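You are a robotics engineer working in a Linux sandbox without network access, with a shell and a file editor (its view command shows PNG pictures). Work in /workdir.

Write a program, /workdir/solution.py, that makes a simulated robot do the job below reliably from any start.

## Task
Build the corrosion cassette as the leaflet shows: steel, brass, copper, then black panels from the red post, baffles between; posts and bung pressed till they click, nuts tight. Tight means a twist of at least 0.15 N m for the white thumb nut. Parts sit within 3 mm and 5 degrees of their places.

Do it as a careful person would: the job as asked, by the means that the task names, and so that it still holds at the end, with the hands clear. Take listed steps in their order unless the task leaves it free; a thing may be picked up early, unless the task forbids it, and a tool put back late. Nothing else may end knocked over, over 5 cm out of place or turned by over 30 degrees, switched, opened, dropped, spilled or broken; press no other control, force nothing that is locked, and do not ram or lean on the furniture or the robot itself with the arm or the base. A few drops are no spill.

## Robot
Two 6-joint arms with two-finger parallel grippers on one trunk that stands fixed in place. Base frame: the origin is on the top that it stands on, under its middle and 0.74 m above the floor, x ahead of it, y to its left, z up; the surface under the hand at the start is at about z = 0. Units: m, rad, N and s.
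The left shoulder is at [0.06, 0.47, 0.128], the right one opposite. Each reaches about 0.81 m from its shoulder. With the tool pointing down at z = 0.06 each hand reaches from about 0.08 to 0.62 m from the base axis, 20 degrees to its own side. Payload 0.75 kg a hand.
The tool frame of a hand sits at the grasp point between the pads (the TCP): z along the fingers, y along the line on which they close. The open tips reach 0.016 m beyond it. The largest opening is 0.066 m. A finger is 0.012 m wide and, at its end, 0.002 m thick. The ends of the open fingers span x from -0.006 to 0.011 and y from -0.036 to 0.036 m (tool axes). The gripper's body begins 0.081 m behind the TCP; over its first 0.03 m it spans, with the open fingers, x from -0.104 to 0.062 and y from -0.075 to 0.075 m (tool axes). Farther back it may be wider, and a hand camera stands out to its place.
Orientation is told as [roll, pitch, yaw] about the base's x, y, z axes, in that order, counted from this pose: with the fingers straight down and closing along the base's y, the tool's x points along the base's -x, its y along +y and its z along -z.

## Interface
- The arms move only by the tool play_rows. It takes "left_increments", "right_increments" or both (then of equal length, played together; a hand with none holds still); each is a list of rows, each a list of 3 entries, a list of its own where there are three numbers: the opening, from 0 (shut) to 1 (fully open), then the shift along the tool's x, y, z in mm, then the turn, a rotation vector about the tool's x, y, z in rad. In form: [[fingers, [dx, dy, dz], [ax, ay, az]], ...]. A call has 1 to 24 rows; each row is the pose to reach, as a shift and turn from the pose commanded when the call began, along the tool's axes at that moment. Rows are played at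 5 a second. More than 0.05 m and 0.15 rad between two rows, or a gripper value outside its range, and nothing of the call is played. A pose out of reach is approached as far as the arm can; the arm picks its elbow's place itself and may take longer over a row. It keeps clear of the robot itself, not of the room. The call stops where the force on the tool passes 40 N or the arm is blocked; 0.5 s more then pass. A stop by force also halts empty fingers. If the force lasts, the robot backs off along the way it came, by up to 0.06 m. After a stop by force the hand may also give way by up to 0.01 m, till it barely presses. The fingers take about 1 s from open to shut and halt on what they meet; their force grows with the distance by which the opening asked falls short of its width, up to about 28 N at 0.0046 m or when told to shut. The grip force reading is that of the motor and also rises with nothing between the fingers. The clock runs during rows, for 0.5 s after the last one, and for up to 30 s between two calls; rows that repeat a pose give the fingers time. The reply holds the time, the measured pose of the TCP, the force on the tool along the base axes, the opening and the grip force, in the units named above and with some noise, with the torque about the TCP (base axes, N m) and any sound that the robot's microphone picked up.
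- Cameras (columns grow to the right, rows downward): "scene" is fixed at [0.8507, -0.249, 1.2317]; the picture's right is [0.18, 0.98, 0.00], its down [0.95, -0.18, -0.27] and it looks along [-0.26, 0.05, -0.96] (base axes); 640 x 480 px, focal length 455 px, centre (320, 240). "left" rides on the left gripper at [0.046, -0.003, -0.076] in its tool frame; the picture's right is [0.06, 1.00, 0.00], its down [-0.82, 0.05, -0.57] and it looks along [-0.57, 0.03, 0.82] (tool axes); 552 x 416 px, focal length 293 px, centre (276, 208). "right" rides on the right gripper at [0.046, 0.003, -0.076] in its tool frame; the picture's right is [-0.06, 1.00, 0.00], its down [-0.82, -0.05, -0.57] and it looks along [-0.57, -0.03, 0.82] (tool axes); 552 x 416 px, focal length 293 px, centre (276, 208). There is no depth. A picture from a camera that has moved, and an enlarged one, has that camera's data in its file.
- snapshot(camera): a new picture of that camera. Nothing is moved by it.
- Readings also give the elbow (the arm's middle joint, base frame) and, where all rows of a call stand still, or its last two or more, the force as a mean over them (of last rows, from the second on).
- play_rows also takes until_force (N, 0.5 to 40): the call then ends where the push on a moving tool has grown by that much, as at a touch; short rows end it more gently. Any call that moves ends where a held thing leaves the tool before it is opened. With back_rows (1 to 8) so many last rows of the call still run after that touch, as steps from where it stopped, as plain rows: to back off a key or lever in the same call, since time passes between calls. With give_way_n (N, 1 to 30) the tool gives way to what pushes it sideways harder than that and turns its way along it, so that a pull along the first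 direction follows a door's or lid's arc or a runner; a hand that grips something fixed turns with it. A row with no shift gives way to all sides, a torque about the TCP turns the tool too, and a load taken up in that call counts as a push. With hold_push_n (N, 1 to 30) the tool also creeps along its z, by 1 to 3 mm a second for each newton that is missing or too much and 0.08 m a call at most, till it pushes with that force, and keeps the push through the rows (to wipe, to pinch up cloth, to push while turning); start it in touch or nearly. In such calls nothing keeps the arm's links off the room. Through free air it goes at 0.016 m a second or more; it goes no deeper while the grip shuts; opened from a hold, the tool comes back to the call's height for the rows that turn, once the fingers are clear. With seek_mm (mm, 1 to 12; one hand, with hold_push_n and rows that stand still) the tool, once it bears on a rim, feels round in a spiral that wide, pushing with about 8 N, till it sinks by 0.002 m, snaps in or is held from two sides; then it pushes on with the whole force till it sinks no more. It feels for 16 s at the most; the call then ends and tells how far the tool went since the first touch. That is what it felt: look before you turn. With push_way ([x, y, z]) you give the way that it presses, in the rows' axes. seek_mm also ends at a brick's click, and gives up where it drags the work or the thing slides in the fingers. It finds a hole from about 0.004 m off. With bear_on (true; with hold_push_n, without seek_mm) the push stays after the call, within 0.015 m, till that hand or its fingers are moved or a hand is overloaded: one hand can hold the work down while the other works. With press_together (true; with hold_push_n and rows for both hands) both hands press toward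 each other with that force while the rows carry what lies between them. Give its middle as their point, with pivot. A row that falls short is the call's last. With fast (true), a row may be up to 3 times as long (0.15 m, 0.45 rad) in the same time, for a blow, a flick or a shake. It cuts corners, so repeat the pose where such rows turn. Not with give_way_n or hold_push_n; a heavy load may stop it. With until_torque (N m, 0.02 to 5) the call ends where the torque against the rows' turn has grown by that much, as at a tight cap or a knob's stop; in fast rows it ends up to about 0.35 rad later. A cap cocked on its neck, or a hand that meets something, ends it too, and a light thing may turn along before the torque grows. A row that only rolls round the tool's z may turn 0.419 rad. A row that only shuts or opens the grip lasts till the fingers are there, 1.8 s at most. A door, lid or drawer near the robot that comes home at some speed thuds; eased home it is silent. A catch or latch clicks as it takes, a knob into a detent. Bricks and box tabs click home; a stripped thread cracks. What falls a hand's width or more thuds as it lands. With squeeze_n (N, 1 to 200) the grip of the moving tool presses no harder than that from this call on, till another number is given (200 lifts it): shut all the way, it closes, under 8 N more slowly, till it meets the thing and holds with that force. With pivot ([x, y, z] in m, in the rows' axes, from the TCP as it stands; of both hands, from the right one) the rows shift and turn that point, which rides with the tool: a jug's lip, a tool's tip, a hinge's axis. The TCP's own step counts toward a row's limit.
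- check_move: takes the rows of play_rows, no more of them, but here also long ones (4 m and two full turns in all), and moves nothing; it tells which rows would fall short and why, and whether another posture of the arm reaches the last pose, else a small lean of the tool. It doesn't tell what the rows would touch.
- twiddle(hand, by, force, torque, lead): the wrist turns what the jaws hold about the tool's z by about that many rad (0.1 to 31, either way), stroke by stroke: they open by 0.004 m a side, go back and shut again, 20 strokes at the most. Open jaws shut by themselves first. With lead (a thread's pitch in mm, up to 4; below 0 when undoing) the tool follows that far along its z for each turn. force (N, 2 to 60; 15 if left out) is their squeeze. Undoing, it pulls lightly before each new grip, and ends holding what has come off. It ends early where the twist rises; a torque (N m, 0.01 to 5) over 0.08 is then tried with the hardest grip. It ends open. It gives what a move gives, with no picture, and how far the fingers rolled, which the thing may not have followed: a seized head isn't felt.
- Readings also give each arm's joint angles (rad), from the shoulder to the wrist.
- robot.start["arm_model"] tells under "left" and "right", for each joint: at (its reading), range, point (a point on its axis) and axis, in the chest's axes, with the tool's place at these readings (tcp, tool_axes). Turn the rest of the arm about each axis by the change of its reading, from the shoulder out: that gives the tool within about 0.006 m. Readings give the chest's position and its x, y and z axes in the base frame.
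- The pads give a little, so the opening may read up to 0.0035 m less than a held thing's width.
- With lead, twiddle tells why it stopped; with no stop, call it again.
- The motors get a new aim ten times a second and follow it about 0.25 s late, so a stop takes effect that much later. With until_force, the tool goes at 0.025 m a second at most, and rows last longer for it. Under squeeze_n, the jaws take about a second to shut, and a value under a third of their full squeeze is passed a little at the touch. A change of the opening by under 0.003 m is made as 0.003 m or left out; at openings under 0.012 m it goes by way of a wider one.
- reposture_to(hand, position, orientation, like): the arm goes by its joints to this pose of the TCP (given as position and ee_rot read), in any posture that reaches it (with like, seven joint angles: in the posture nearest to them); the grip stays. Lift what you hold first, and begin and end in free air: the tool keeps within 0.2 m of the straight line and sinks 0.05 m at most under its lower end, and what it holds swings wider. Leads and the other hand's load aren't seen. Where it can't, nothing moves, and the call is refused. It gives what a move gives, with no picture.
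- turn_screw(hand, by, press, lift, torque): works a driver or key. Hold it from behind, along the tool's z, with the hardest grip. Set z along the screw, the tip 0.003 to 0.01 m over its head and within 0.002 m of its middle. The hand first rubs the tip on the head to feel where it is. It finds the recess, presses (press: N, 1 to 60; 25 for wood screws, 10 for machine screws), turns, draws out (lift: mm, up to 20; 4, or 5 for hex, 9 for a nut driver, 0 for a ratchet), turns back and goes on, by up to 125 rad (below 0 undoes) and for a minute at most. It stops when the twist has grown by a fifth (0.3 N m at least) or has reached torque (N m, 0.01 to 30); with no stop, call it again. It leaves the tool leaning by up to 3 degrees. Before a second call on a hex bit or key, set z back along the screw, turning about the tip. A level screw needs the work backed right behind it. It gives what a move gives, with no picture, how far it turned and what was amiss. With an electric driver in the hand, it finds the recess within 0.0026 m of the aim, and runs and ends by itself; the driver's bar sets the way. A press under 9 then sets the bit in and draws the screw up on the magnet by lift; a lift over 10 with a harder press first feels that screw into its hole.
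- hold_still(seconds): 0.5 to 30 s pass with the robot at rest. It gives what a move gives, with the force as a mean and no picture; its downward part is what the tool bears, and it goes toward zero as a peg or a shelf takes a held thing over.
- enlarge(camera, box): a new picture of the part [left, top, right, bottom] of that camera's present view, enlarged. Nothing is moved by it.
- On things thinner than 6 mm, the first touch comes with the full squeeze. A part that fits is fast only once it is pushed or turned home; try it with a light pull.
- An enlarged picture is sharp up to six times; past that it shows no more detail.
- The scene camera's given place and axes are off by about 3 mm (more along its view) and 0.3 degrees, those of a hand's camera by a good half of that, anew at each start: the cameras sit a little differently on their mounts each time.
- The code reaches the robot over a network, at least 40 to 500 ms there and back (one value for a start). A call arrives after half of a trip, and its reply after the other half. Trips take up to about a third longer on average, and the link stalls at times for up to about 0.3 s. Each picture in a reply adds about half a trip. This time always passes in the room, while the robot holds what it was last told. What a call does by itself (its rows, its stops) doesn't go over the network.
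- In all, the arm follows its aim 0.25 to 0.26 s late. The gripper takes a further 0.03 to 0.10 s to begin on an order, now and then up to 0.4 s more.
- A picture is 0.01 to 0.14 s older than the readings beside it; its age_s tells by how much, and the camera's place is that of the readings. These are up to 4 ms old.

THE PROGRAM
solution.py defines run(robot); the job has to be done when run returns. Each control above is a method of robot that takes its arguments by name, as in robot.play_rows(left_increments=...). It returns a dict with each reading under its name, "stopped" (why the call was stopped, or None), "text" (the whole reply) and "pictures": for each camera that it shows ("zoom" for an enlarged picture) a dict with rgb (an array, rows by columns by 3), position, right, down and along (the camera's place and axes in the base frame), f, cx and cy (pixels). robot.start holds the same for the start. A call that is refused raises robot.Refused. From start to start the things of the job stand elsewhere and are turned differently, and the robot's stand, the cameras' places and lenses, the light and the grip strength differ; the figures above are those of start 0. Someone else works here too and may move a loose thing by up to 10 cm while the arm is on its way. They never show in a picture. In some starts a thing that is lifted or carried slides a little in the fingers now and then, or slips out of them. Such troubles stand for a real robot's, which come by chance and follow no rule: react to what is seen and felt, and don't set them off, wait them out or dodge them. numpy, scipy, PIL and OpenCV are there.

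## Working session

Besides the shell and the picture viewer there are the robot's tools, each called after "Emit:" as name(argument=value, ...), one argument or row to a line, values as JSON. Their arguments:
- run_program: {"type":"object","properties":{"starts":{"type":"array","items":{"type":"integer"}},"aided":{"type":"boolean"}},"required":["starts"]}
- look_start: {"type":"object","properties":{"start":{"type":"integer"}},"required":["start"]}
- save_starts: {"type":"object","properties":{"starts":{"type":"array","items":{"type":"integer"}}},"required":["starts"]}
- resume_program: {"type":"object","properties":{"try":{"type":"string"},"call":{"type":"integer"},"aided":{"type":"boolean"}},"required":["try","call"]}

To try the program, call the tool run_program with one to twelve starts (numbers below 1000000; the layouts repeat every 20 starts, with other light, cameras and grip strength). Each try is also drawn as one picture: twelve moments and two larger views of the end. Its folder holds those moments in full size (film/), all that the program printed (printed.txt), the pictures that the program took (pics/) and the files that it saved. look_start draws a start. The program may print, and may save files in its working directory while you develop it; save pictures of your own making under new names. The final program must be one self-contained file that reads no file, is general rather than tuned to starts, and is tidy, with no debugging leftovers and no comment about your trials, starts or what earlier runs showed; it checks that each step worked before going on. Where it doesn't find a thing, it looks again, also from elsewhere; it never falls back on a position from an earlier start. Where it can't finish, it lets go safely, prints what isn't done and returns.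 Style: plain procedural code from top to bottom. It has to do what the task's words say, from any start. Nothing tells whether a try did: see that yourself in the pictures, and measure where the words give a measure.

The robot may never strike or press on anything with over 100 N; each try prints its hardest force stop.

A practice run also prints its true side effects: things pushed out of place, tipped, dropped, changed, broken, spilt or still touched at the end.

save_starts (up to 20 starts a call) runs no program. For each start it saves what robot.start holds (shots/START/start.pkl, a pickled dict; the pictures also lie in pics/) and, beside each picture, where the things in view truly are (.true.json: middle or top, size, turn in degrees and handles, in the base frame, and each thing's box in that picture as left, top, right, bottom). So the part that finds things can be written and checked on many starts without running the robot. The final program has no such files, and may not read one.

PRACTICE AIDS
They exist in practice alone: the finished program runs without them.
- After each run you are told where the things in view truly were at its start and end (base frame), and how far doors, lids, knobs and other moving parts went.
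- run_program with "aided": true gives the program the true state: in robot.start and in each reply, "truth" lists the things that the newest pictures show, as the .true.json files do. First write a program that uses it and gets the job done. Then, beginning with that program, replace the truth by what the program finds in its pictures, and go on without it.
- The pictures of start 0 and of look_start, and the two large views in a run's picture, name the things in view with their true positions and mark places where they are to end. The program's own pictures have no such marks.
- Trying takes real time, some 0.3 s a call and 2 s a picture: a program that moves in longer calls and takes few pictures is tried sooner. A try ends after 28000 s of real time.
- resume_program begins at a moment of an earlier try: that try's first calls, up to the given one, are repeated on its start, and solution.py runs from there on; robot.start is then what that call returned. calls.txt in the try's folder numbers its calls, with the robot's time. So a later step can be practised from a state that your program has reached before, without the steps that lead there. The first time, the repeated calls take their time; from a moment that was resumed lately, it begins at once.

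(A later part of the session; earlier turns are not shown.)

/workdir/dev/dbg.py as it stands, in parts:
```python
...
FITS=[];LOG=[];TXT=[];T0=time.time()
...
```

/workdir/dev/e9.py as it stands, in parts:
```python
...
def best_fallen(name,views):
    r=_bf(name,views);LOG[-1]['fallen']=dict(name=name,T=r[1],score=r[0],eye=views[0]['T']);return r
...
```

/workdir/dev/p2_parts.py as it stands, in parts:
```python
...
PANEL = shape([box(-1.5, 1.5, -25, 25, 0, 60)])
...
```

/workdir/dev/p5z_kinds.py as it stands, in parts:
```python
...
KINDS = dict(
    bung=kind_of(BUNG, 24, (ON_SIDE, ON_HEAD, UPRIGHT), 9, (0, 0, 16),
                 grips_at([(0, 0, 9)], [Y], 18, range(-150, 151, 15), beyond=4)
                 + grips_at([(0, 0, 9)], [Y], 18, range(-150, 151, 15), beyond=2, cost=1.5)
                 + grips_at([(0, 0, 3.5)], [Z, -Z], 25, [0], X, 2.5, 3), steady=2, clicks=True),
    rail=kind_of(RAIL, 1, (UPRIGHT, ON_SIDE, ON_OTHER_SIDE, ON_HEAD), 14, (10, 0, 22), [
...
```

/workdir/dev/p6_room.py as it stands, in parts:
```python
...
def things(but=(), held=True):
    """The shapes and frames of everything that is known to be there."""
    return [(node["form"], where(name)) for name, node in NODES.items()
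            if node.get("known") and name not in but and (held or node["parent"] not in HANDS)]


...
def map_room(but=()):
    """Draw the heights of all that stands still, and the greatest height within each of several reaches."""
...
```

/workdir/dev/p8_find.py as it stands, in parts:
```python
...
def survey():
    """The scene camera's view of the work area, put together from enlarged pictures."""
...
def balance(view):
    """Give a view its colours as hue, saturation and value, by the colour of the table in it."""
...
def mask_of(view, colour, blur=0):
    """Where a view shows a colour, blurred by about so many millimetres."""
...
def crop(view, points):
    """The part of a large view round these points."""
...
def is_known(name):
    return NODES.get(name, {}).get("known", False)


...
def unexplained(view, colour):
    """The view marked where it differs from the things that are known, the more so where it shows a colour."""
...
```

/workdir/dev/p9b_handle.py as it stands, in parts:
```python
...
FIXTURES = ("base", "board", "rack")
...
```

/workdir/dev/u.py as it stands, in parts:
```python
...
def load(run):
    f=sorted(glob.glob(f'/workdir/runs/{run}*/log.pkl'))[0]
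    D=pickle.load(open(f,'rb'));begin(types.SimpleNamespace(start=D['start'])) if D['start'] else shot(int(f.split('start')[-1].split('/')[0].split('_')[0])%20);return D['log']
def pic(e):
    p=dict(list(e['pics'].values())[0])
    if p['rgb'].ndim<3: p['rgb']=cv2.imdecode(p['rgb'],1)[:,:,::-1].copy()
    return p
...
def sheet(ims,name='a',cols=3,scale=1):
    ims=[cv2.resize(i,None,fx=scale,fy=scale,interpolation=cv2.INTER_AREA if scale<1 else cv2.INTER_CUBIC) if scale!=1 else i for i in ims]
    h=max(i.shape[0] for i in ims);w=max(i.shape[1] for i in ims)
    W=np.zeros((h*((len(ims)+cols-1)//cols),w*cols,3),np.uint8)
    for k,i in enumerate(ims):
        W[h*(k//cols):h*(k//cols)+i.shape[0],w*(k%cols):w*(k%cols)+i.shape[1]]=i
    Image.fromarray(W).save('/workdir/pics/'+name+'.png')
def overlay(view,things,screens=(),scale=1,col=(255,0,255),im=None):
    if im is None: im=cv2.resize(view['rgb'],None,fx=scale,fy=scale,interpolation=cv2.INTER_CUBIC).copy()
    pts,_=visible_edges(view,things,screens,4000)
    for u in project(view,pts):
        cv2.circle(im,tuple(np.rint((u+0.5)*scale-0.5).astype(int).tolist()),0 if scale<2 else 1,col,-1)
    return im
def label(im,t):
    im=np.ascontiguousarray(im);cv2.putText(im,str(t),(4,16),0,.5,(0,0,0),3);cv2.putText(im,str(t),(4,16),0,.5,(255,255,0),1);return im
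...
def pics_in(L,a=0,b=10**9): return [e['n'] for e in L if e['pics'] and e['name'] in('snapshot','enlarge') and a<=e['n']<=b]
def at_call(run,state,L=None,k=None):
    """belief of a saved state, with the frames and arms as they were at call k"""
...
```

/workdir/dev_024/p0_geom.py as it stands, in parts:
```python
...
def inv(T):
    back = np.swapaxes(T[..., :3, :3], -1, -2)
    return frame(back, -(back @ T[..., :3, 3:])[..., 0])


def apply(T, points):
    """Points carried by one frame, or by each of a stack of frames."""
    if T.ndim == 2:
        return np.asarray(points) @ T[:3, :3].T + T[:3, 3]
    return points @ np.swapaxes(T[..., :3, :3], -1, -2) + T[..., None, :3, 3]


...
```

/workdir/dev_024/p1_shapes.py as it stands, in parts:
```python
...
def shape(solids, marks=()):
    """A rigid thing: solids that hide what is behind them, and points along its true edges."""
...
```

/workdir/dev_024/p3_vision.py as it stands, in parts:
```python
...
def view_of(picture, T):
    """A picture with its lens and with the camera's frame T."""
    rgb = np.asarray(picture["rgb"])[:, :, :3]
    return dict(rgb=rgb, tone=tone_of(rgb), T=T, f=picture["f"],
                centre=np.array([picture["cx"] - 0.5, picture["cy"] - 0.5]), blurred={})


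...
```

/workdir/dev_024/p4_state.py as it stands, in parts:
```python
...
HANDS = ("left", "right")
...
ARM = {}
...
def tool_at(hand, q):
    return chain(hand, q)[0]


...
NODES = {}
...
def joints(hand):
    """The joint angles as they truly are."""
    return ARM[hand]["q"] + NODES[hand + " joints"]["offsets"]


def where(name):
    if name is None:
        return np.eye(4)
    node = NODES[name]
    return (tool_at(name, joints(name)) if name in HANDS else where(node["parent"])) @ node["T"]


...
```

```bash
cd /workdir/runs/026_start3; ls; grep -vE '  fit ' log.txt | cut -c1-230 | sed -n 1,150p
```

```text
b12_380.pkl
b12_399.pkl
b1_48.pkl
b2_121.pkl
b2_75.pkl
b3_169.pkl
b3_203.pkl
b5_232.pkl
b5_263.pkl
b9_289.pkl
b9_318.pkl
b9_346.pkl
calls.txt
film
film.png
log.pkl
log.txt
m_180.pkl
m_244.pkl
m_296.pkl
m_329.pkl
m_383.pkl
m_88.pkl
pics
printed.txt
solution.py
[12] > set_fixture base    0.15
[12] < set_fixture True [425.0, -170.0, -0.0] [-0.0, 0.0, 1.0] [0.17, 0.98, -0.0]
[12] > set_fixture rack    0.15
[12] < set_fixture True [485.0, -461.0, 0.0] [0.0, 0.0, 1.0] [0.02, 1.0, -0.0]
[12] > set_fixture board    0.1
[12] < set_fixture True [465.0, 165.0, 0.0] [0.0, -0.0, 1.0] [1.0, -0.02, -0.0]
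[12] > set_fixture leaflet    0.2
[12] < set_fixture True [267.0, -124.0, -0.0] [-0.0, 0.0, 1.0] [1.0, 0.01, 0.0]
[12] > find_loose rail 1 
[13] < find_loose True [586.0, -159.0, -1.0] [0.01, -0.0, 1.0]
[13] > find_loose rail 2 
[14] < find_loose True [458.0, 121.0, 6.0] [0.01, 0.01, 1.0]
[14] > find_loose nut 1 
[15] < find_loose True [466.0, 220.0, 6.0] [0.03, -0.04, 1.0]
[15] > find_loose nut 2 
[16] < find_loose True [230.0, 302.0, -0.0] [0.04, -0.03, 1.0]
[16] > find_loose bung 
[17] < find_loose True [618.0, 74.0, 14.0] [0.49, -0.87, -0.02]
[48] > do_step blue rail 
[48] STEP 1 blue rail t 130.1 real 141
[48] > take right rail 1  0.01 
[48] > close_in right rail 1  0.01
[51]   STRAY from 0.76
[51] > rule_out_lookalikes rail 1 
[51] < rule_out_lookalikes None [596.0, -159.0, 0.0] [0.0, 0.0, 1.0] 69
[55] < close_in True tilt 30 bend 0.95 w 13.5 [0.0, -0.8, -0.5]
[57] < take None tilt 30 bend 0.92 [5.6, 0.2, 22.9]
[57] > insert rail 1 
[66] > lower rail 1  
[71] < lower True [-0.3, -0.3, 0.8] 1.5 tilt 30 bend 1.56
[75] < insert None [-0.2, 0.1, 0.2] 0.3
[75] > do_step blue rail 
[75] STEP 2 blue rail t 175.9 real 204
[75] > take left rail 2  0.01 
[75] > close_in left rail 2  0.01
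[79] > rule_out_lookalikes rail 2 
[79] < rule_out_lookalikes None [466.0, 122.0, 6.0] [0.01, 0.01, 1.0] -1
[84] < close_in True tilt 45 bend 1.62 w 13.5 [-0.3, -0.0, 0.1]
[86] < take None tilt 44 bend 1.59 [-10.2, 0.0, 38.0]
[86] > hand_over rail 2 
[88] STOP stopped in row 8 (left hand): the held thing left the tool; the commanded pose is now the measured one
[88] TROUBLE the rail 2 has slipped out of the left hand
[88] > take_stock_again
[88] > draw_back
[101] > find_fallen rail 2 
[101] > search_round rail 2  
[105] < search_round  [473.0, 43.0, 21.0] 0.71 [459.0, 56.0, 27.0] [-0.02, 0.03, -1.0] [0.74, -0.67, -0.04] [(np.float64(0.71), 1), (np.float64(0.71), 12), (np.float64(0.54), 2), (np.float64(0.52), 5)]
[105] > search_round rail 2  
[111] < search_round  [456.0, 122.0, 18.0] 0.7 [460.0, 56.0, 28.0] [-0.03, 0.02, -1.0] [-0.74, 0.67, 0.03] [(np.float64(0.7), 2), (np.float64(0.66), 12), (np.float64(0.37), 0), (np.float64(0.35), 11)]
[111] > search_round rail 2  
[117] < search_round  [441.0, 73.0, 61.0] 0.67 [460.0, 56.0, 27.0] [0.02, 0.05, -1.0] [-0.74, 0.67, 0.02] [(np.float64(0.67), 5), (np.float64(0.57), 0), (np.float64(0.48), 3), (np.float64(0.32), 8)]
[117] > search_round rail 2  
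[121] < search_round  [440.0, 68.0, 17.0] 0.63 [451.0, 64.0, 28.0] [-0.01, 0.04, -1.0] [-0.74, 0.67, 0.04] [(np.float64(0.63), 2), (np.float64(0.53), 12), (np.float64(0.5), 3), (np.float64(0.48), 6)]
[121] < find_fallen None True [459.0, 56.0, 27.0] [-0.02, 0.03, -1.0] [0.74, -0.67, -0.04]
[121] > do_step blue rail 
[121] STEP 2 blue rail t 362.9 real 412
[121] > take left rail 2  0.01 
[121] > close_in left rail 2  0.01
[125] > rule_out_lookalikes rail 2 
[125] < rule_out_lookalikes None [459.0, 55.0, 27.0] [-0.02, 0.03, -1.0] -42
[129] < close_in True tilt 28 bend 1.11 w 13.3 [-0.8, 0.4, -0.4]
[131] < take None tilt 28 bend 1.07 [21.0, -0.0, -18.9]
[131] > hand_over rail 2 
[134] > close_in right rail 2  0.01
[143] < close_in True tilt 91 bend 1.82 w 13.5 [-0.1, -0.3, 0.2]
[146] > insert rail 2 
[159] > lower rail 2  
[165] < lower True [-0.4, 0.1, 0.3] 0.1 tilt 1 bend 1.29
[169] < insert None [-0.4, 0.2, 0.3] 0.8
[169] > do_step steel panel 
[169] STEP 3 steel panel t 457.5 real 531
[169] > take right panel 6  0.0 
[169] > close_in right panel 6  0.0
[176] < close_in True tilt 0 bend 1.43 w 2.1 [0.8, -0.6, -0.1]
[178] < take None tilt 0 bend 1.37 [3.6, -0.2, 58.0]
[180] EMULATED SLIP panel 6
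[180] TROUBLE emulated slip
[180] > take_stock_again
[180] > draw_back
[195] > find_fallen panel 6 
[195] > search_round panel 6  
[199] < search_round  [625.0, -461.0, 36.0] 0.44 [516.0, -439.0, 6.0] [-0.02, -0.13, 0.99] [0.06, 0.99, 0.13] [(np.float64(0.44), 19), (np.float64(0.25), 25), (np.float64(0.25), 23), (np.float64(0.25), 24)]
[199] > search_round panel 6  
[203] < search_round  [494.0, -438.0, 38.0] 0.96 [485.0, -438.0, 6.0] [-0.01, -0.06, 1.0] [0.01, 1.0, 0.06] [(np.float64(0.96), 16), (np.float64(0.96), 23), (np.float64(0.95), 18), (np.float64(0.95), 22)]
[203] < find_fallen None True [485.0, -438.0, 6.0] [-0.01, -0.06, 1.0] [0.01, 1.0, 0.06]
[203] > do_step steel panel 
[203] STEP 3 steel panel t 541.8 real 615
[203] > take right panel 6  0.0 
[203] > close_in right panel 6  0.0
[206] > rule_out_lookalikes panel 6 
[206] < rule_out_lookalikes None [485.0, -438.0, 6.0] [-0.0, -0.06, 1.0] 90
[210] < close_in True tilt 15 bend 1.72 w 2.1 [-0.6, -0.3, -1.4]
[212] < take None tilt 15 bend 1.66 [15.3, -0.1, 54.6]
[212] > insert panel 6 
[223] > lower panel 6  
[228] < lower True [0.3, 0.1, -0.0] 0.4 tilt 15 bend 1.71
[232] < insert None [0.5, -0.0, 0.0] 0.2
[232] > do_step white panel 
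[232] STEP 5 white panel t 587.4 real 676
[232] > take right panel 0  0.0 
[232] > close_in right panel 0  0.0
[240] < close_in True tilt 0 bend 1.75 w 1.8 [0.4, -0.2, 0.6]
[242] < take None tilt 0 bend 1.69 [2.9, 0.1, 58.6]
[244] EMULATED SLIP panel 0
[244] TROUBLE emulated slip
[244] > take_stock_again
[244] > draw_back
[259] > find_fallen panel 0 
[259] > search_round panel 0  
[263] < search_round  [430.0, -522.0, 42.0] 1.13 [433.0, -522.0, 7.0] [-0.0, -0.0, 1.0] [0.01, 1.0, 0.0] [(np.float64(1.13), 0), (np.float64(1.11), 1), (np.float64(1.11), 21), (np.float64(1.09), 17)]
[263] < find_fallen None True [433.0, -522.0, 7.0] [-0.0, -0.0, 1.0] [0.01, 1.0, 0.0]
[263] > do_step white panel 
[263] STEP 5 white panel t 652.3 real 739
[263] > take right panel 4  0.0 
[263] > close_in right panel 4  0.0
[269] < close_in True tilt 0 bend 1.43 w 1.8 [-1.0, 0.3, -0.7]
[271] < take None tilt 0 bend 1.37 [1.5, -0.0, 57.5]
[271] > insert panel 4 
[280] > lower panel 4  
[285] < lower True [0.6, -0.8, 0.0] 0.3 tilt 0 bend 1.39
[289] < insert None [0.5, -0.9, 0.1] 0.3
[289] > do_step copper panel 
[289] STEP 9 copper panel t 695.6 real 795
[289] > take right panel 7  0.0 
[289] > close_in right panel 7  0.0
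[295] < close_in True tilt 0 bend 1.40 w 2.1 [0.6, 0.3, -0.0]
[296] STOP stopped in row 7 (right hand): the held thing left the tool; the commanded pose is now the measured one
[296] TROUBLE the panel 7 has slipped out of the right hand
[296] > take_stock_again
[296] > draw_back
[312] > find_fallen panel 7 
[312] > search_round panel 7  
[318] < search_round  [500.0, -395.0, 62.0] 1.06 [494.0, -397.0, 7.0] [0.01, -0.01, 1.0] [0.01, 1.0, 0.01] [(np.float64(1.06), 0), (np.float64(1.06), 18), (np.float64(1.05), 21), (np.float64(1.05), 23)]
[318] < find_fallen None True [494.0, -397.0, 7.0] [0.01, -0.01, 1.0] [0.01, 1.0, 0.01]
[318] > do_step copper panel 
[318] STEP 9 copper panel t 765.4 real 861
[318] > take right panel 7  0.0 
[318] > close_in right panel 7  0.0
[321] > rule_out_lookalikes panel 7 
[321] < rule_out_lookalikes None [493.0, -397.0, 6.0] [0.01, 0.0, 1.0] 89
[325] < close_in True tilt 15 bend 1.65 w 2.1 [-0.1, -0.1, 0.2]
[327] < take None tilt 15 bend 1.59 [17.9, 0.4, 61.3]
[329] EMULATED SLIP panel 7
[329] TROUBLE emulated slip
[329] > take_stock_again
[329] > draw_back
[342] > find_fallen panel 7 
[342] > search_round panel 7  
[346] < search_round  [497.0, -421.0, 38.0] 1.47 [487.0, -455.0, 21.0] [0.0, 1.0, -0.01] [0.01, -0.01, -1.0] [(np.float64(1.47), 13), (np.float64(1.43), 5), (np.float64(1.43), 12), (np.float64(1.43), 4)]
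[346] < find_fallen None True [487.0, -455.0, 21.0] [0.0, 1.0, -0.01] [0.01, -0.01, -1.0]
```

View /workdir/runs/026_start3/film.png

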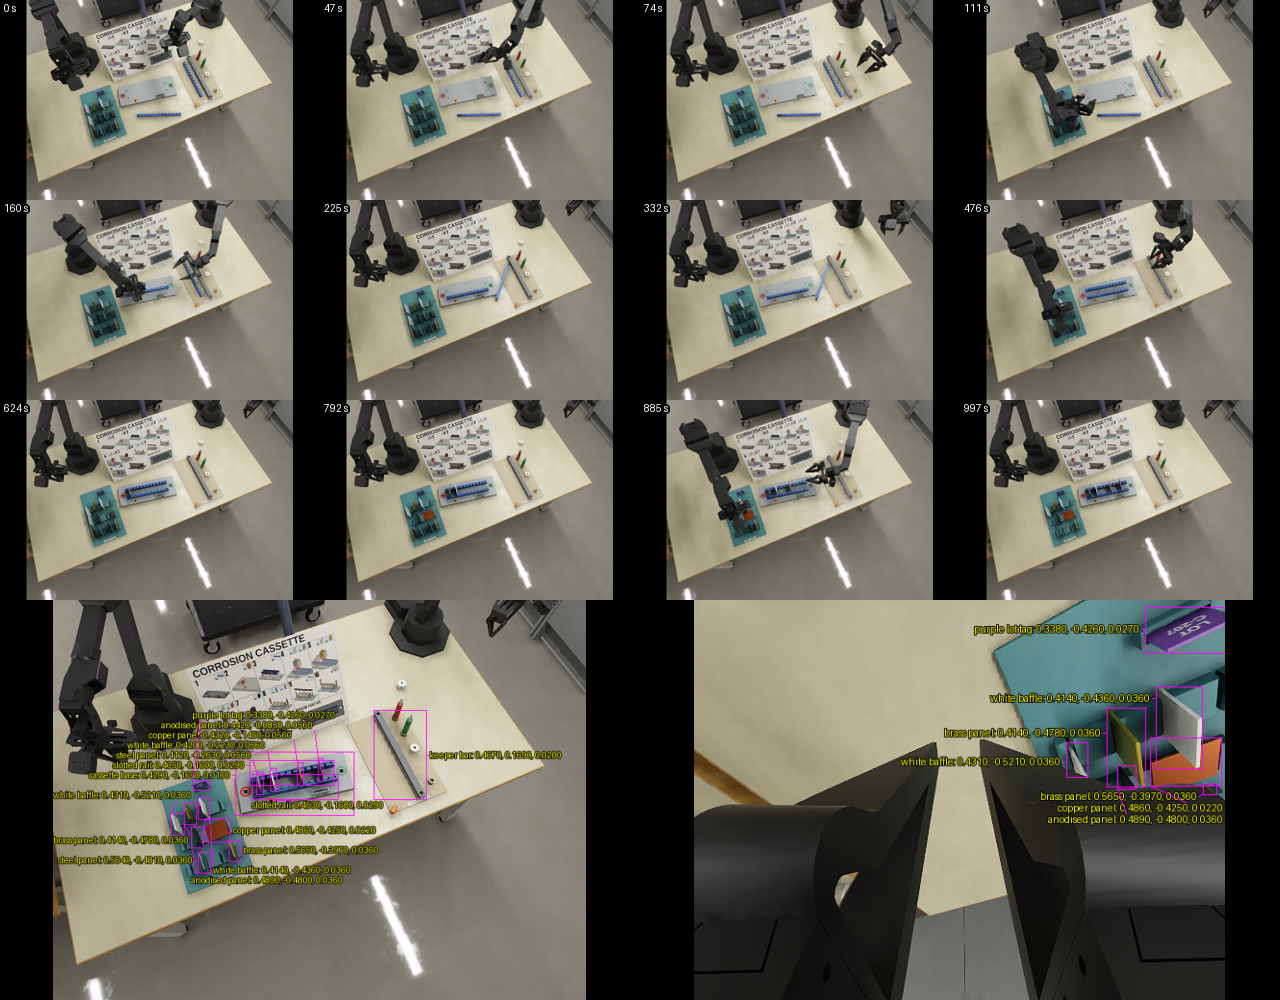

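```bash
cd /workdir/runs; cat > /workdir/dev/lg.sh <<'EOF'
#!/bin/bash
# condensed log: lg.sh RUN [from] [to]
awk -v a=${2:-0} -v b=${3:-99999} '{n=substr($1,2)+0; if(n>=a&&n<=b) print}' /workdir/runs/$1*/log.txt | grep -vE '  fit |> (do_step|close_in|rule_out|lower|search_round|find_loose|set_fixture|draw_back|find_roll|bear_down|find_fallen)|< (take|rule_out)|  sweep' | sed -e 's/np.float64//g' -e 's/\.0,/,/g' -e 's/\.0\]/]/g' | cut -c1-${W:-190}
EOF
chmod +x /workdir/dev/lg.sh; /workdir/dev/lg.sh 026_start3 346; echo ======; /workdir/dev/lg.sh 026_start6 80
```

```text
[346] < search_round  [497, -421, 38] 1.47 [487, -455, 21] [0, 1, -0.01] [0.01, -0.01, -1] [((1.47), 13), ((1.43), 5), ((1.43), 12), ((1.43), 4)]
[346] < find_fallen None True [487, -455, 21] [0, 1, -0.01] [0.01, -0.01, -1]
[346] STEP 9 copper panel t 819.6 real 922
[346] > take right panel 8  0.0 
[352] < close_in True tilt 1 bend 1.02 w 2.1 [-0.3, -0.2, -0.8]
[354] > insert panel 8 
[361] < insert None [2.2, 0.5, 24.1] 0.3
[361] > insert panel 8 
[376] < lower True [-0.5, 0.1, -0.2] 0.6 tilt 0 bend 1.10
[380] < insert None [-0.2, 0.1, -0.2] 0.4
[380] STEP 12 black panel t 874.9 real 1000
[380] FAKED MOVE rack [6.24, 30.14, 0]
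[380] > take right panel 5  0.0 
[383] TROUBLE the rack has been moved
[383] > take_stock_again
[399] < set_fixture True [491, -459, 0] [0, 0, 1] [0.01, 1, -0]
[399] STEP 12 black panel t 904.3 real 1029
[399] > take right panel 10  0.0 
[406] < close_in True tilt 0 bend 1.02 w 1.8 [0.9, -0.2, 0.4]
[408] > insert panel 10 
[413]   STRAY from 0.61
[414] < insert None [1, 0.1, 24.8] 0.4
[414] > insert panel 10 
[428] < lower True [-0.3, -0.3, -0] 0.6 tilt 0 bend 0.73
[432] < insert None [0, -0.3, -0.2] 0.4
[432] > let_go_safely
[440] time 1122.18
======
[88] < close_in True tilt 30 bend 1.77 w 13.3 [0.2, 0.2, 0.7]
[92] EMULATED SLIP rail 2
[92] TROUBLE emulated slip
[92] > take_stock_again
[111] < search_round  [477, 234, 17] 0.89 [468, 234, 7] [-0, 0.01, 1] [1, 0.01, 0] [((0.89), 2), ((0.89), 16), ((0.89), 18), ((0.89), 17)]
[111] < find_fallen None True [468, 234, 7] [-0, 0.01, 1] [1, 0.01, 0]
[111] STEP 2 blue rail t 245.0 real 281
[111] > take left rail 2  0.01 
[118] < close_in True tilt 30 bend 1.68 w 13.3 [1, -0.1, -0.4]
[120] > insert rail 2 
[136] < lower False [0.2, 0, 15.9] 0.6 tilt 30 bend 1.02
[147] < lower True [0.2, 0.2, 0.4] 0.7 tilt 30 bend 1.04
[151] < insert None [0.2, 0.1, 0] 0.2
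[151] STEP 3 steel panel t 302.7 real 364
[151] > take right panel 9  0.0 
[159] < close_in True tilt 16 bend 1.14 w 2.1 [-0.1, -0.2, -0.6]
[163] EMULATED SLIP panel 9
[163] TROUBLE emulated slip
[163] > take_stock_again
[182] < search_round  [655, -263, 37] 0.3 [511, -313, 43] [0, 0, 1] [0.7, 0.71, 0] [((0.3), 0), ((0.2), 12), ((0.19), 3), ((0.19), 9)]
[188] < search_round  [585, -317, 38] 0.23 [617, -140, 2] [0.69, -0.72, 0] [-0, 0, 1] [((0.23), 1), ((0.23), 0), ((0.23), 2), ((0.23), 3)]
[194] < search_round  [505, -24, 34] 0.99 [706, 21, 1] [0, -1, -0.01] [-0.09, -0.01, 1] [((0.99), 0), ((0.74), 3), ((0.62), 1), ((0.41), 2)]
[194] < find_fallen None True [706, 21, 1] [0, -1, -0.01] [-0.09, -0.01, 1]
[194] STEP 3 steel panel t 427.4 real 500
[194] > take right panel 6  0.0 
[201] < close_in True tilt 15 bend 1.45 w 2.1 [0.7, -0.3, -0.8]
[203] > insert panel 6 
[219] < lower True [-0.1, -0.6, 0] 0.1 tilt 15 bend 1.17
[223] < insert None [-0.2, -0.6, -0.1] 0.2
[223] STEP 6 brass panel t 473.2 real 557
[223] > take right panel 11  0.0 
[230] < close_in True tilt 30 bend 1.27 w 2.1 [0.4, 0, -0.5]
[234] EMULATED SLIP panel 11
[234] TROUBLE emulated slip
[234] > take_stock_again
[255] < search_round  [529, 129, 36] 0.62 [579, -325, 12] [-0.03, -0.06, 1] [0.03, 1, 0.06] [((0.62), 18), ((0.58), 24), ((0.55), 23), ((0.55), 17)]
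[261] < search_round  [585, -317, 38] 0.48 [582, -320, 17] [-0.01, 0.77, 0.64] [-0, 0.64, -0.77] [((0.48), 12), ((0.26), 0), ((0.22), 1), ((0.22), 3)]
[267] < search_round  [514, 1, 42] 0.7 [275, -62, 45] [-0.07, -0.86, 0.51] [0.23, 0.48, 0.85] [((0.7), 5), ((0.56), 4), ((0.46), 7), ((0.38), 17)]
[271] < search_round  [520, 77, 35] 0.4 [492, -90, 21] [-0.68, 0.17, 0.71] [0.64, 0.6, 0.48] [((0.4), 12), ((0.29), 0), ((0.28), 1), ((0.23), 13)]
[271] < find_fallen None True [275, -62, 45] [-0.07, -0.86, 0.51] [0.23, 0.48, 0.85]
[277] < search_round  [584, -228, 47] 1.16 [583, -234, 5] [-0, 0, 1] [-0.01, 1, -0] [((1.16), 18), ((1.15), 1), ((1.15), 0), ((1.15), 21)]
[277] < find_fallen None True [583, -234, 5] [-0, 0, 1] [-0.01, 1, -0]
[277] STEP 6 brass panel t 655.1 real 734
[277] > take right panel 11  0.0 
[284] < close_in True tilt 30 bend 1.26 w 2.1 [-0.1, 0.5, -0.3]
[286] > insert panel 11 
[306] < lower True [0.4, -0.3, -0.2] 0.2 tilt 30 bend 0.98
[310] < insert None [0.4, -0.3, -0.1] 0.5
[310] STEP 8 white panel t 705.7 real 794
[310] > take right panel 2  0.0 
[319] < close_in True tilt 45 bend 2.12 w 1.8 [-0.6, 0.4, 0]
[323] EMULATED SLIP panel 2
[323] TROUBLE emulated slip
[323] > take_stock_again
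[343] < search_round  [428, -279, 39] 1.16 [429, -276, 7] [0.01, -0.1, 1] [-0, 1, 0.1] [((1.16), 21), ((1.16), 0), ((1.11), 22), ((1.1), 4)]
[343] < find_fallen None True [429, -276, 7] [0.01, -0.1, 1] [-0, 1, 0.1]
[347] < search_round  [518, 32, 39] 0.31 [382, 239, 20] [-0.1, -0.99, 0.08] [-0.01, 0.08, 1] [((0.31), 2), ((0.28), 1), ((0.27), 3), ((0.26), 0)]
[353] < search_round  [585, -317, 38] 0.27 [550, -296, 16] [0.96, -0.03, 0.27] [-0.25, -0.49, 0.83] [((0.27), 12), ((0.26), 2), ((0.25), 0), ((0.25), 1)]
[359] < search_round  [497, -94, 37] 0.63 [557, -316, 4] [-0.07, 0.28, 0.96] [-0.04, 0.96, -0.29] [((0.63), 25), ((0.62), 24), ((0.61), 17), ((0.54), 18)]
[363] < search_round  [522, 86, 35] 0.28 [416, 242, 20] [0.22, -0.98, -0] [0, -0, 1] [((0.28), 0), ((0.28), 1), ((0.24), 19), ((0.24), 20)]
[363] < find_fallen None True [557, -316, 4] [-0.07, 0.28, 0.96] [-0.04, 0.96, -0.29]
[363] STEP 8 white panel t 878.2 real 969
[363] > take right panel 0  0.0 
[369] < close_in True tilt 30 bend 1.19 w 1.8 [-0.5, -0.4, -0.7]
[371] > insert panel 0 
[377] < insert None [-4, -1.9, 32.6] 1.0
[377] > insert panel 0 
[394] < lower True [-0.1, 0.1, 0] 0.3 tilt 29 bend 0.67
[398] < insert None [-0.7, -0, 0.3] 0.6
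[398] STEP 12 black panel t 930.5 real 1042
[398] > take right panel 5  0.0 
[406] < close_in True tilt 30 bend 1.78 w 1.8 [1, -0.2, -0.7]
[408] > hand_over panel 5 
[417] < close_in True tilt 19 bend 0.95 w 1.8 [0.6, 0.1, -2.5]
[420] > insert panel 5 
[441] < lower True [0.1, 1, -0.4] 0.5 tilt 43 bend 1.51
[445] < insert None [-0.1, 0.9, -0.4] 0.2
[445] > let_go_safely
[453] time 1176.52
```

```bash
cd /workdir/runs; /workdir/dev/lg.sh 026_start11 48; echo ======; /workdir/dev/lg.sh 026_start8 48
```

```text
[49] STEP 0 orange bung t 128.5 real 140
[49] > take left bung  0.02 
[55] < close_in True tilt 0 bend 1.33 w 23.8 [-0.3, 0.6, -0.9]
[59] EMULATED SLIP bung
[59] TROUBLE emulated slip
[59] > take_stock_again
[78] < search_round  [507, 346, 15] 1.13 [506, 349, 16] [0.62, -0.79, -0.04] [0.79, 0.62, -0] [((1.13), 18), ((1.13), 16), ((1.11), 0), ((1.1), 17)]
[78] < find_fallen None True [506, 349, 16] [0.62, -0.79, -0.04] [0.79, 0.62, -0]
[78] STEP 0 orange bung t 200.5 real 231
[78] > take left bung  0.02 
[85] < close_in True tilt 2 bend 1.32 w 23.8 [0.3, 0.1, 0.1]
[87] > set_down bung 
[95] > take right bung  0.02 
[104] < close_in True tilt 46 bend 1.24 w 16.3 [0.9, 1.1, -0.1]
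[106] > insert bung 
[128] SOUND ['heard: snap']
[129] < bear_down None 1
[131] < lower True [-0.1, 0.1, 0.2] 0.9 tilt 44 bend 1.39
[135] < insert None [-0.1, -0.1, 0] 0.4
[135] STEP 14 red post t 318.8 real 384
[135] > take left red post  0.02 
[144] < close_in True tilt 59 bend 2.53 w 16.7 [-1.5, -0.1, -1.2]
[148] EMULATED SLIP red post
[148] TROUBLE emulated slip
[148] > take_stock_again
[169] < search_round  [273, 539, 30] 0.63 [228, 522, 9] [0.8, 0.59, 0.03] [-0.59, 0.8, -0.06] [((0.63), 0), ((0.61), 2), ((0.56), 6), ((0.54), 4)]
[173] < search_round  [338, 322, 65] 0.46 [225, 521, 9] [0.83, 0.56, 0.01] [-0.56, 0.83, -0] [((0.46), 0), ((0.39), 7), ((0.38), 5), ((0.34), 9)]
[177] < search_round  [239, 528, 9] 0.94 [228, 521, 9] [0.8, 0.6, -0.01] [-0.6, 0.8, -0.01] [((0.94), 0), ((0.86), 4), ((0.83), 9), ((0.82), 5)]
[177] < find_fallen None True [228, 521, 9] [0.8, 0.6, -0.01] [-0.6, 0.8, -0.01]
[177] STEP 14 red post t 455.7 real 532
[177] > take left red post  0.02 
[180] < find_roll None [228, 522, 9] [0.8, 0.59, 0.01] [-0.57, 0.77, -0.29]
[180] < close_in False tilt 1 bend 2.32 w 53.7 [-0.4, 4.8, 44.2]
[180] > take left red post  0.02 
[183] < find_roll None [228, 522, 9] [0.8, 0.59, 0.01] [-0.57, 0.77, -0.29]
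[189] < close_in True tilt 12 bend 2.35 w 16.7 [0.1, 6.5, 2.5]
[191] > hand_over red post 
[197]   STRAY from 0.8
[202] < close_in True tilt 63 bend 1.76 w 16.3 [0.4, 0.1, 0.3]
[205] > insert red post 
[228] SOUND ['heard: snap']
[229] < bear_down None 2
[231] < lower True [-0.2, 0, -0.1] 0.6 tilt 0 bend 1.12
[235] < insert None [0, -0.2, -0.3] 0.8
[235] STEP 15 green post t 556.0 real 645
[235] FAKED MOVE board [-32.1, 0.22, 0]
[235] > take left green post  0.02 
[237] TROUBLE the board has been moved
[237] > take_stock_again
[255]   STRAY from 0.08
[255] STEP 15 green post t 583.1 real 672
[255] > take left green post  0.02 
[261] < close_in True tilt 15 bend 1.71 w 16.7 [0.3, 0.2, -0.8]
[263] > insert green post 
[271]   STRAY from 0.8
[287] SOUND ['heard: snap']
[288] < bear_down None 3
[290] < lower True [-0.2, 0.3, -0.6] 0.7 tilt 15 bend 1.21
[294] < insert None [-0.2, 0.1, -0.2] 0.8
[294] STEP 16 grey keeper t 649.5 real 742
[294] > take left keeper  0.02 
[300] < close_in True tilt 45 bend 2.00 w 19.0 [0.9, 0.2, -0.7]
[302] > insert keeper 
[321] < lower True [-0.6, 0.3, 2.7] 0.3 tilt 45 bend 0.95
[325] < insert None [-0.8, 0.2, -0.4] 0.7
[325] STEP 19 purple tag t 706.1 real 799
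[325] > take right tag  0.0 
[332] < close_in True tilt 49 bend 2.19 w 1.7 [-0.3, -0.5, -0.7]
[336] EMULATED SLIP tag
[336] TROUBLE emulated slip
[336] > take_stock_again
[359] < search_round  [335, -320, 36] 1.12 [337, -325, 13] [0.01, 0.32, 0.95] [0, 0.95, -0.32] [((1.12), 17), ((1.1), 13), ((1.09), 14), ((1.08), 18)]
[359] < find_fallen None True [337, -325, 13] [0.01, 0.32, 0.95] [0, 0.95, -0.32]
[359] STEP 19 purple tag t 789.0 real 884
[359] > take right tag  0.0 
[365] < close_in True tilt 25 bend 2.10 w 1.7 [-0.8, -0.1, -0.8]
[367] > insert tag 
[386]   STRAY from 0.81
[386] < lower True [-0.5, -0.6, 4.9] 0.7 tilt 44 bend 0.63
[390] < insert None [-0.9, -1, 0.1] 0.4
[390] > let_go_safely
[399] time 964.81
======
[56] < close_in True tilt 59 bend 1.95 w 16.4 [0.5, 0.8, -0.1]
[58] > hand_over red post 
[67] < close_in True tilt 51 bend 1.03 w 16.4 [0.3, -0.4, 0.2]
[70] > insert red post 
[77]   STRAY from 0.83
[93] SOUND ['heard: snap']
[94] < bear_down None 1
[96] < lower True [-0.1, 0.1, -0.3] 0.1 tilt 30 bend 1.35
[100] < insert None [0.1, 0.2, 0] 0.4
[100] STEP 15 green post t 235.8 real 276
[100] > take left green post  0.02 
[107] < close_in True tilt 30 bend 1.87 w 16.4 [-1.2, 1.6, -1]
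[111] EMULATED SLIP green post
[111] TROUBLE emulated slip
[111] > take_stock_again
[130] < search_round  [396, 368, 27] 0.86 [443, 372, 25] [-0.99, -0.13, 0.08] [0.08, 0.02, 1] [((0.86), 14), ((0.84), 6), ((0.83), 0), ((0.83), 7)]
[130] < find_fallen None True [443, 372, 25] [-0.99, -0.13, 0.08] [0.08, 0.02, 1]
[130] STEP 15 green post t 317.1 real 357
[130] > take left green post  0.02 
[133] < find_roll None [443, 372, 25] [-0.99, -0.13, 0.08] [0.08, 0.02, 1]
[138] < close_in True tilt 56 bend 2.46 w 16.4 [0.6, -0.2, -0.1]
[140] > insert green post 
[147]   STRAY from 0.67
[149]   STRAY from 0.82
[150] < insert None [-0.4, 0.1, 17.1] 0.7
[150] > insert green post 
[154]   STRAY from 0.83
[157]   STRAY from 0.84
[169] SOUND ['heard: snap']
[170] < bear_down None 2
[172] < lower True [-0.2, -0.2, -0.3] 0.6 tilt 30 bend 1.21
[176] < insert None [-0.1, -0.1, 0] 0.5
[176] STEP 16 grey keeper t 389.3 real 451
[176] > take left keeper  0.02 
[186] < close_in True tilt 45 bend 1.93 w 19.2 [-0.8, -0.3, 0.3]
[190] EMULATED SLIP keeper
[190] TROUBLE emulated slip
[190] > take_stock_again
[208] < search_round  [507, 325, 18] 0.84 [516, 326, 13] [-0, -0, 1] [1, -0, 0] [((0.84), 3), ((0.83), 18), ((0.83), 16), ((0.83), 17)]
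[208] < find_fallen None True [516, 326, 13] [-0, -0, 1] [1, -0, 0]
[208] STEP 16 grey keeper t 472.9 real 532
[208] > take left keeper  0.02 
[214] < close_in True tilt 46 bend 1.93 w 19.2 [0.4, 0.1, -0.9]
[216] > insert keeper 
[236] < lower True [0.2, 0.4, 1.4] 0.3 tilt 45 bend 0.62
[240] < insert None [0.2, 0.5, -0.2] 0.1
[240] STEP 19 purple tag t 527.3 real 592
[240] > take right tag  0.0 
[246] < close_in True tilt 30 bend 1.89 w 1.8 [0, 0.1, -0.4]
[248] > hand_over tag 
[259] < close_in True tilt 33 bend 1.18 w 1.8 [-1.1, 0.9, -1.6]
[262] > insert tag 
[282] < lower True [1, -0.3, 4.4] 0.8 tilt 48 bend 0.68
[286] < insert None [1.1, -0.5, 0.4] 0.6
[286] > let_go_safely
[293] time 722.74
```

```bash
cd /workdir/dev; rm -f ../pics/a.png; python3 - <<'EOF'
exec(open('u.py').read())
L=load('026_start6')
ids=pics_in(L,158,195);print([(k,L[k]['args'].get('camera'),L[k]['args'].get('box')) for k in ids])
ids=[k for k in ids if L[k]['args']['camera']!='scene' or k in range(165,178)]
sheet([label(pic(L[k])['rgb'],k) for k in ids],cols=4,scale=.7)
EOF
```

```text
[(160, 'right', [90, 0, 443, 266]), (170, 'scene', None), (171, 'scene', [122, 155, 322, 305]), (172, 'scene', [122, 301, 322, 451]), (173, 'scene', [318, 155, 518, 305]), (174, 'scene', [318, 301, 518, 451]), (175, 'scene', [318, 330, 518, 480]), (176, 'scene', [440, 301, 640, 451]), (177, 'scene', [514, 386, 640, 480]), (180, 'right', None), (185, 'right', None), (191, 'right', None)]
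```

View /workdir/pics/a.png

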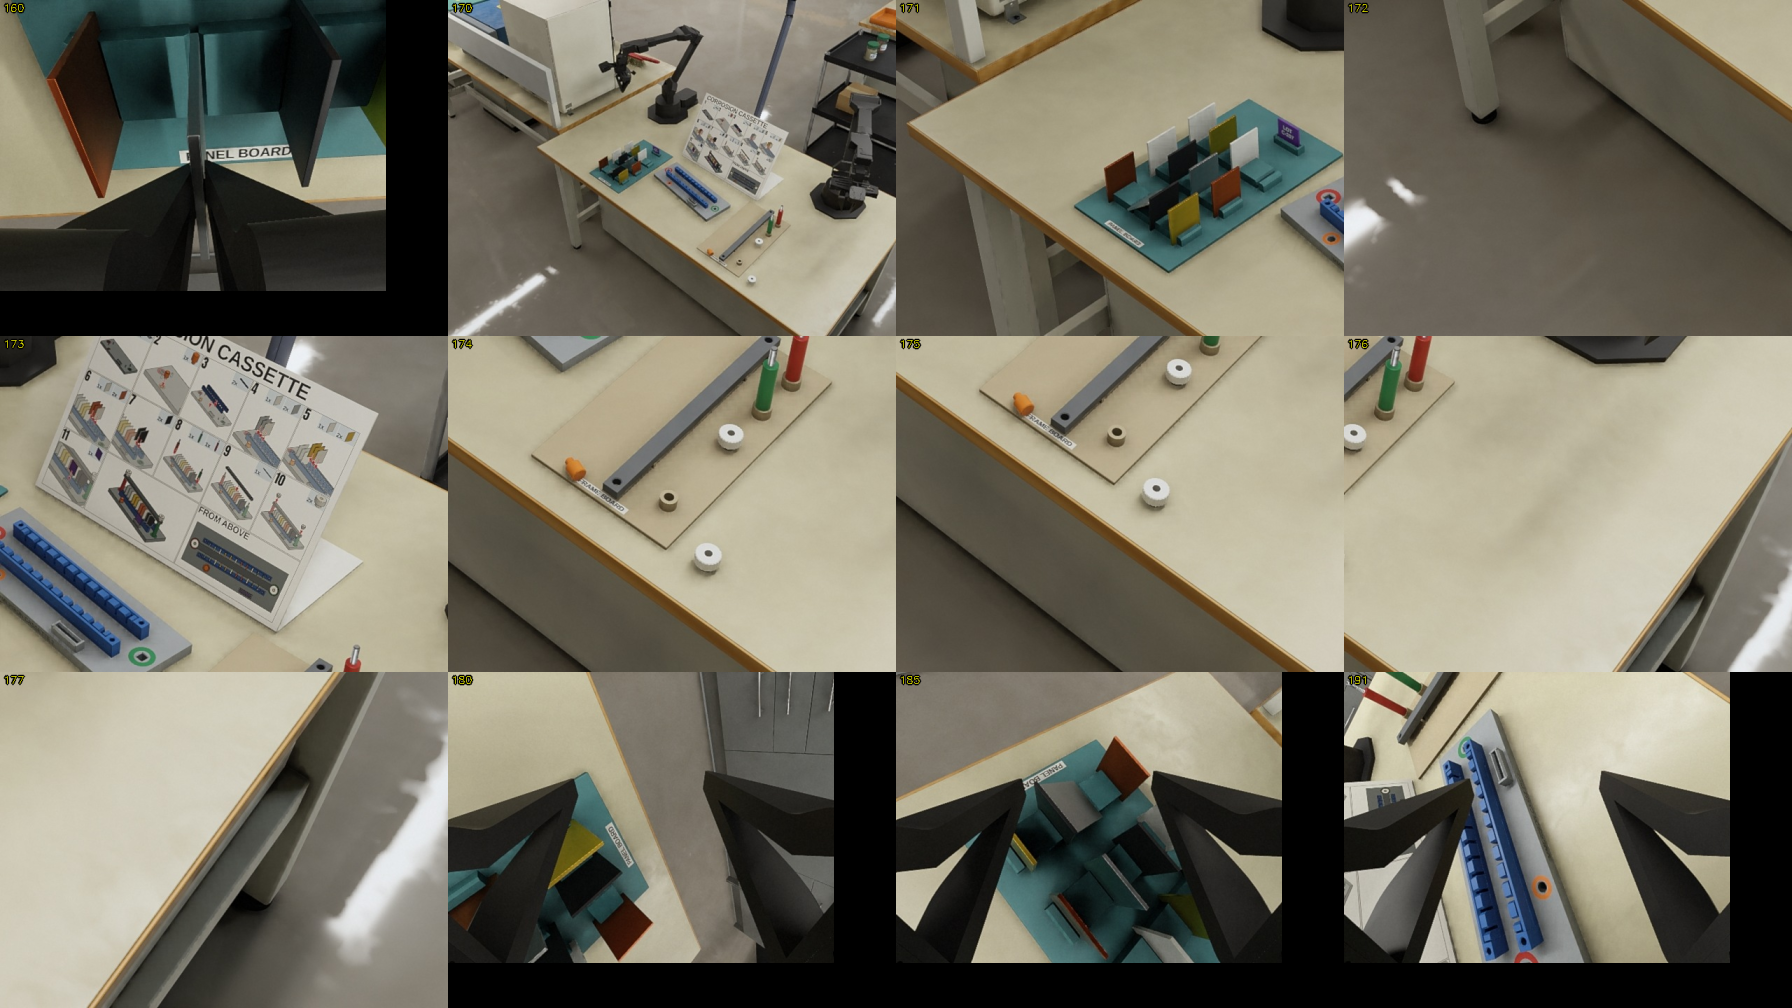

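```bash
cd /workdir/dev; cat > rp.py <<'EOF'
# offline replay of the searches of a run
exec(open('/workdir/dev/u.py').read())
import time
def logged_survey(L,k):
    global take_picture
    it=iter(range(k,k+30));keep=take_picture
    take_picture=lambda c,corners=None:dict(view_of(pic(L[next(it)]),where('scene lens')),camera='scene',creep=np.eye(4))
    try: return survey()
    except (AttributeError,TypeError): raise
    finally: take_picture=keep
def survey_at(L,k):
    "the survey that begins at the first scene snapshot from call k on"
    k=[e['n'] for e in L[k:] if e['name']=='snapshot' and e['args']['camera']=='scene' and L[e['n']+1]['name']=='enlarge' and L[e['n']+2]['name']=='enlarge'][0]
    whole=dict(view_of(pic(L[k]),where('scene lens')),camera='scene',creep=np.eye(4));zoom=3.2
    rgb=cv2.resize(whole['rgb'],None,fx=zoom,fy=zoom,interpolation=cv2.INTER_CUBIC);centre=(whole['centre']+.5)*zoom-.5;k+=1
    while L[k]['name']=='enlarge' and L[k]['args']['camera']=='scene' and not L[k-1]['fits']:
        part=view_of(pic(L[k]),whole['T']);scale=zoom*whole['f']/part['f'];warp=np.c_[scale*np.eye(2),centre-scale*part['centre']]
        x0,y0,x1,y1=np.r_[warp[:,2],warp[:,2]+scale*np.array(part['rgb'].shape[1::-1])].clip(0).astype(int)
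        ev=(part['rgb']*(rgb[y0:y1,x0:x1].mean((0,1))/part['rgb'].mean((0,1)))).clip(0,255).astype(np.uint8)
        cv2.warpAffine(ev,warp,rgb.shape[1::-1],rgb,cv2.INTER_LINEAR,cv2.BORDER_TRANSPARENT);k+=1
    v=dict(whole,rgb=rgb,f=zoom*whole['f'],centre=centre);return v,k
def go_to(run,state,L,k):
    at_call(run,state,L,k)
    for n in NODES:
        if 'known' in NODES[n]: NODES[n]['known']=n in L[k]['known']
    NODES['scene lens']['T']=L[k]['where']['scene lens'];map_room()
def hand_view(run,state,L,k):
    "the hand picture of call k, with the belief as it was after its fits"
    go_to(run,state,L,k+1);h=L[k]['args']['camera']
    for n in HANDS: ARM[n].update(L[k]['arm'][n])
    f=[f for f in L[k]['fits'] if f['name'] in FIXTURES and f['share']>.7]
    T=where(max(f,key=lambda f:f['count'])['name'])@inv(max(f,key=lambda f:f['count'])['rel']) if f else L[k]['where'][h+' lens']
    NODES[h]['T']=inv(tool_at(h,joints(h)))@T@inv(NODES[h+' lens']['T'])
    v=dict(view_of(pic(L[k]),T),camera=h,creep=np.eye(4));balance(v);return v
def marks_im(v,c):
    m=mask_of(v,c);return (np.dstack([m]*3)*255).astype(np.uint8)
EOF
rm -f ../pics/a.png; python3 - <<'EOF'
exec(open('rp.py').read())
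R='026_start6';L=load(R);go_to(R,'m_163',L,178);v,k=survey_at(L,165);balance(v);n='panel 9'
print([x for x in NODES if 'panel' in x and not is_known(x)])
P=apply(NODES[n]['source'],KINDS['panel']['hull']);above=unexplained(crop(v,P),'steel')
h=hand_view(R,'m_163',L,185);print([(f['name'],f['share'],f['count']) for f in L[185]['fits']]);u=unexplained(h,'steel')
s,T=best_fallen(n,[u,above]);print(s,T[:3,3],T[:3,2])
for f in FITS[:5]: print(np.round(f[:3],2),f[4],round(f[6],2),f[5][:3,3]*1e3,f[5][:3,2])
known=things()
a=overlay(h,known,scale=1.5);a=overlay(h,[(PANEL,T)],scale=1.5,im=a,col=(0,255,0))
b=overlay(above,known,scale=2.5)
sheet([a,cv2.resize(marks_im(u,'steel'),None,fx=1.5,fy=1.5),b,cv2.resize(marks_im(above,'steel'),None,fx=2.5,fy=2.5)],cols=2)
EOF
```

```text
['panel 3', 'panel 9']
[('base', 0.0, 0), ('board', 0.0, 0), ('rack', 0.8352520392962178, 350)]
0.2990650150456614 [ 0.42 -0.54  0.  ] [0. 0. 1.]
[0.3 2.  0.3] 0 0.0 [ 420.02 -540.39    0.  ] [0. 0. 1.]
[0.23 0.   0.23] 0 0.0 [ 617.52 -139.46    1.5 ] [ 0.67 -0.74 -0.  ]
[0.23 3.   0.23] 0 0.0 [ 662.59 -133.26    1.5 ] [-0.73 -0.68 -0.  ]
[0.23 1.   0.23] 0 0.0 [ 672.95 -149.2     1.5 ] [-0.79 -0.62  0.  ]
[ 0.21 10.    0.21] 0 0.0 [ 421.6  -309.24   65.71] [-0.23 -0.27  0.94]
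```

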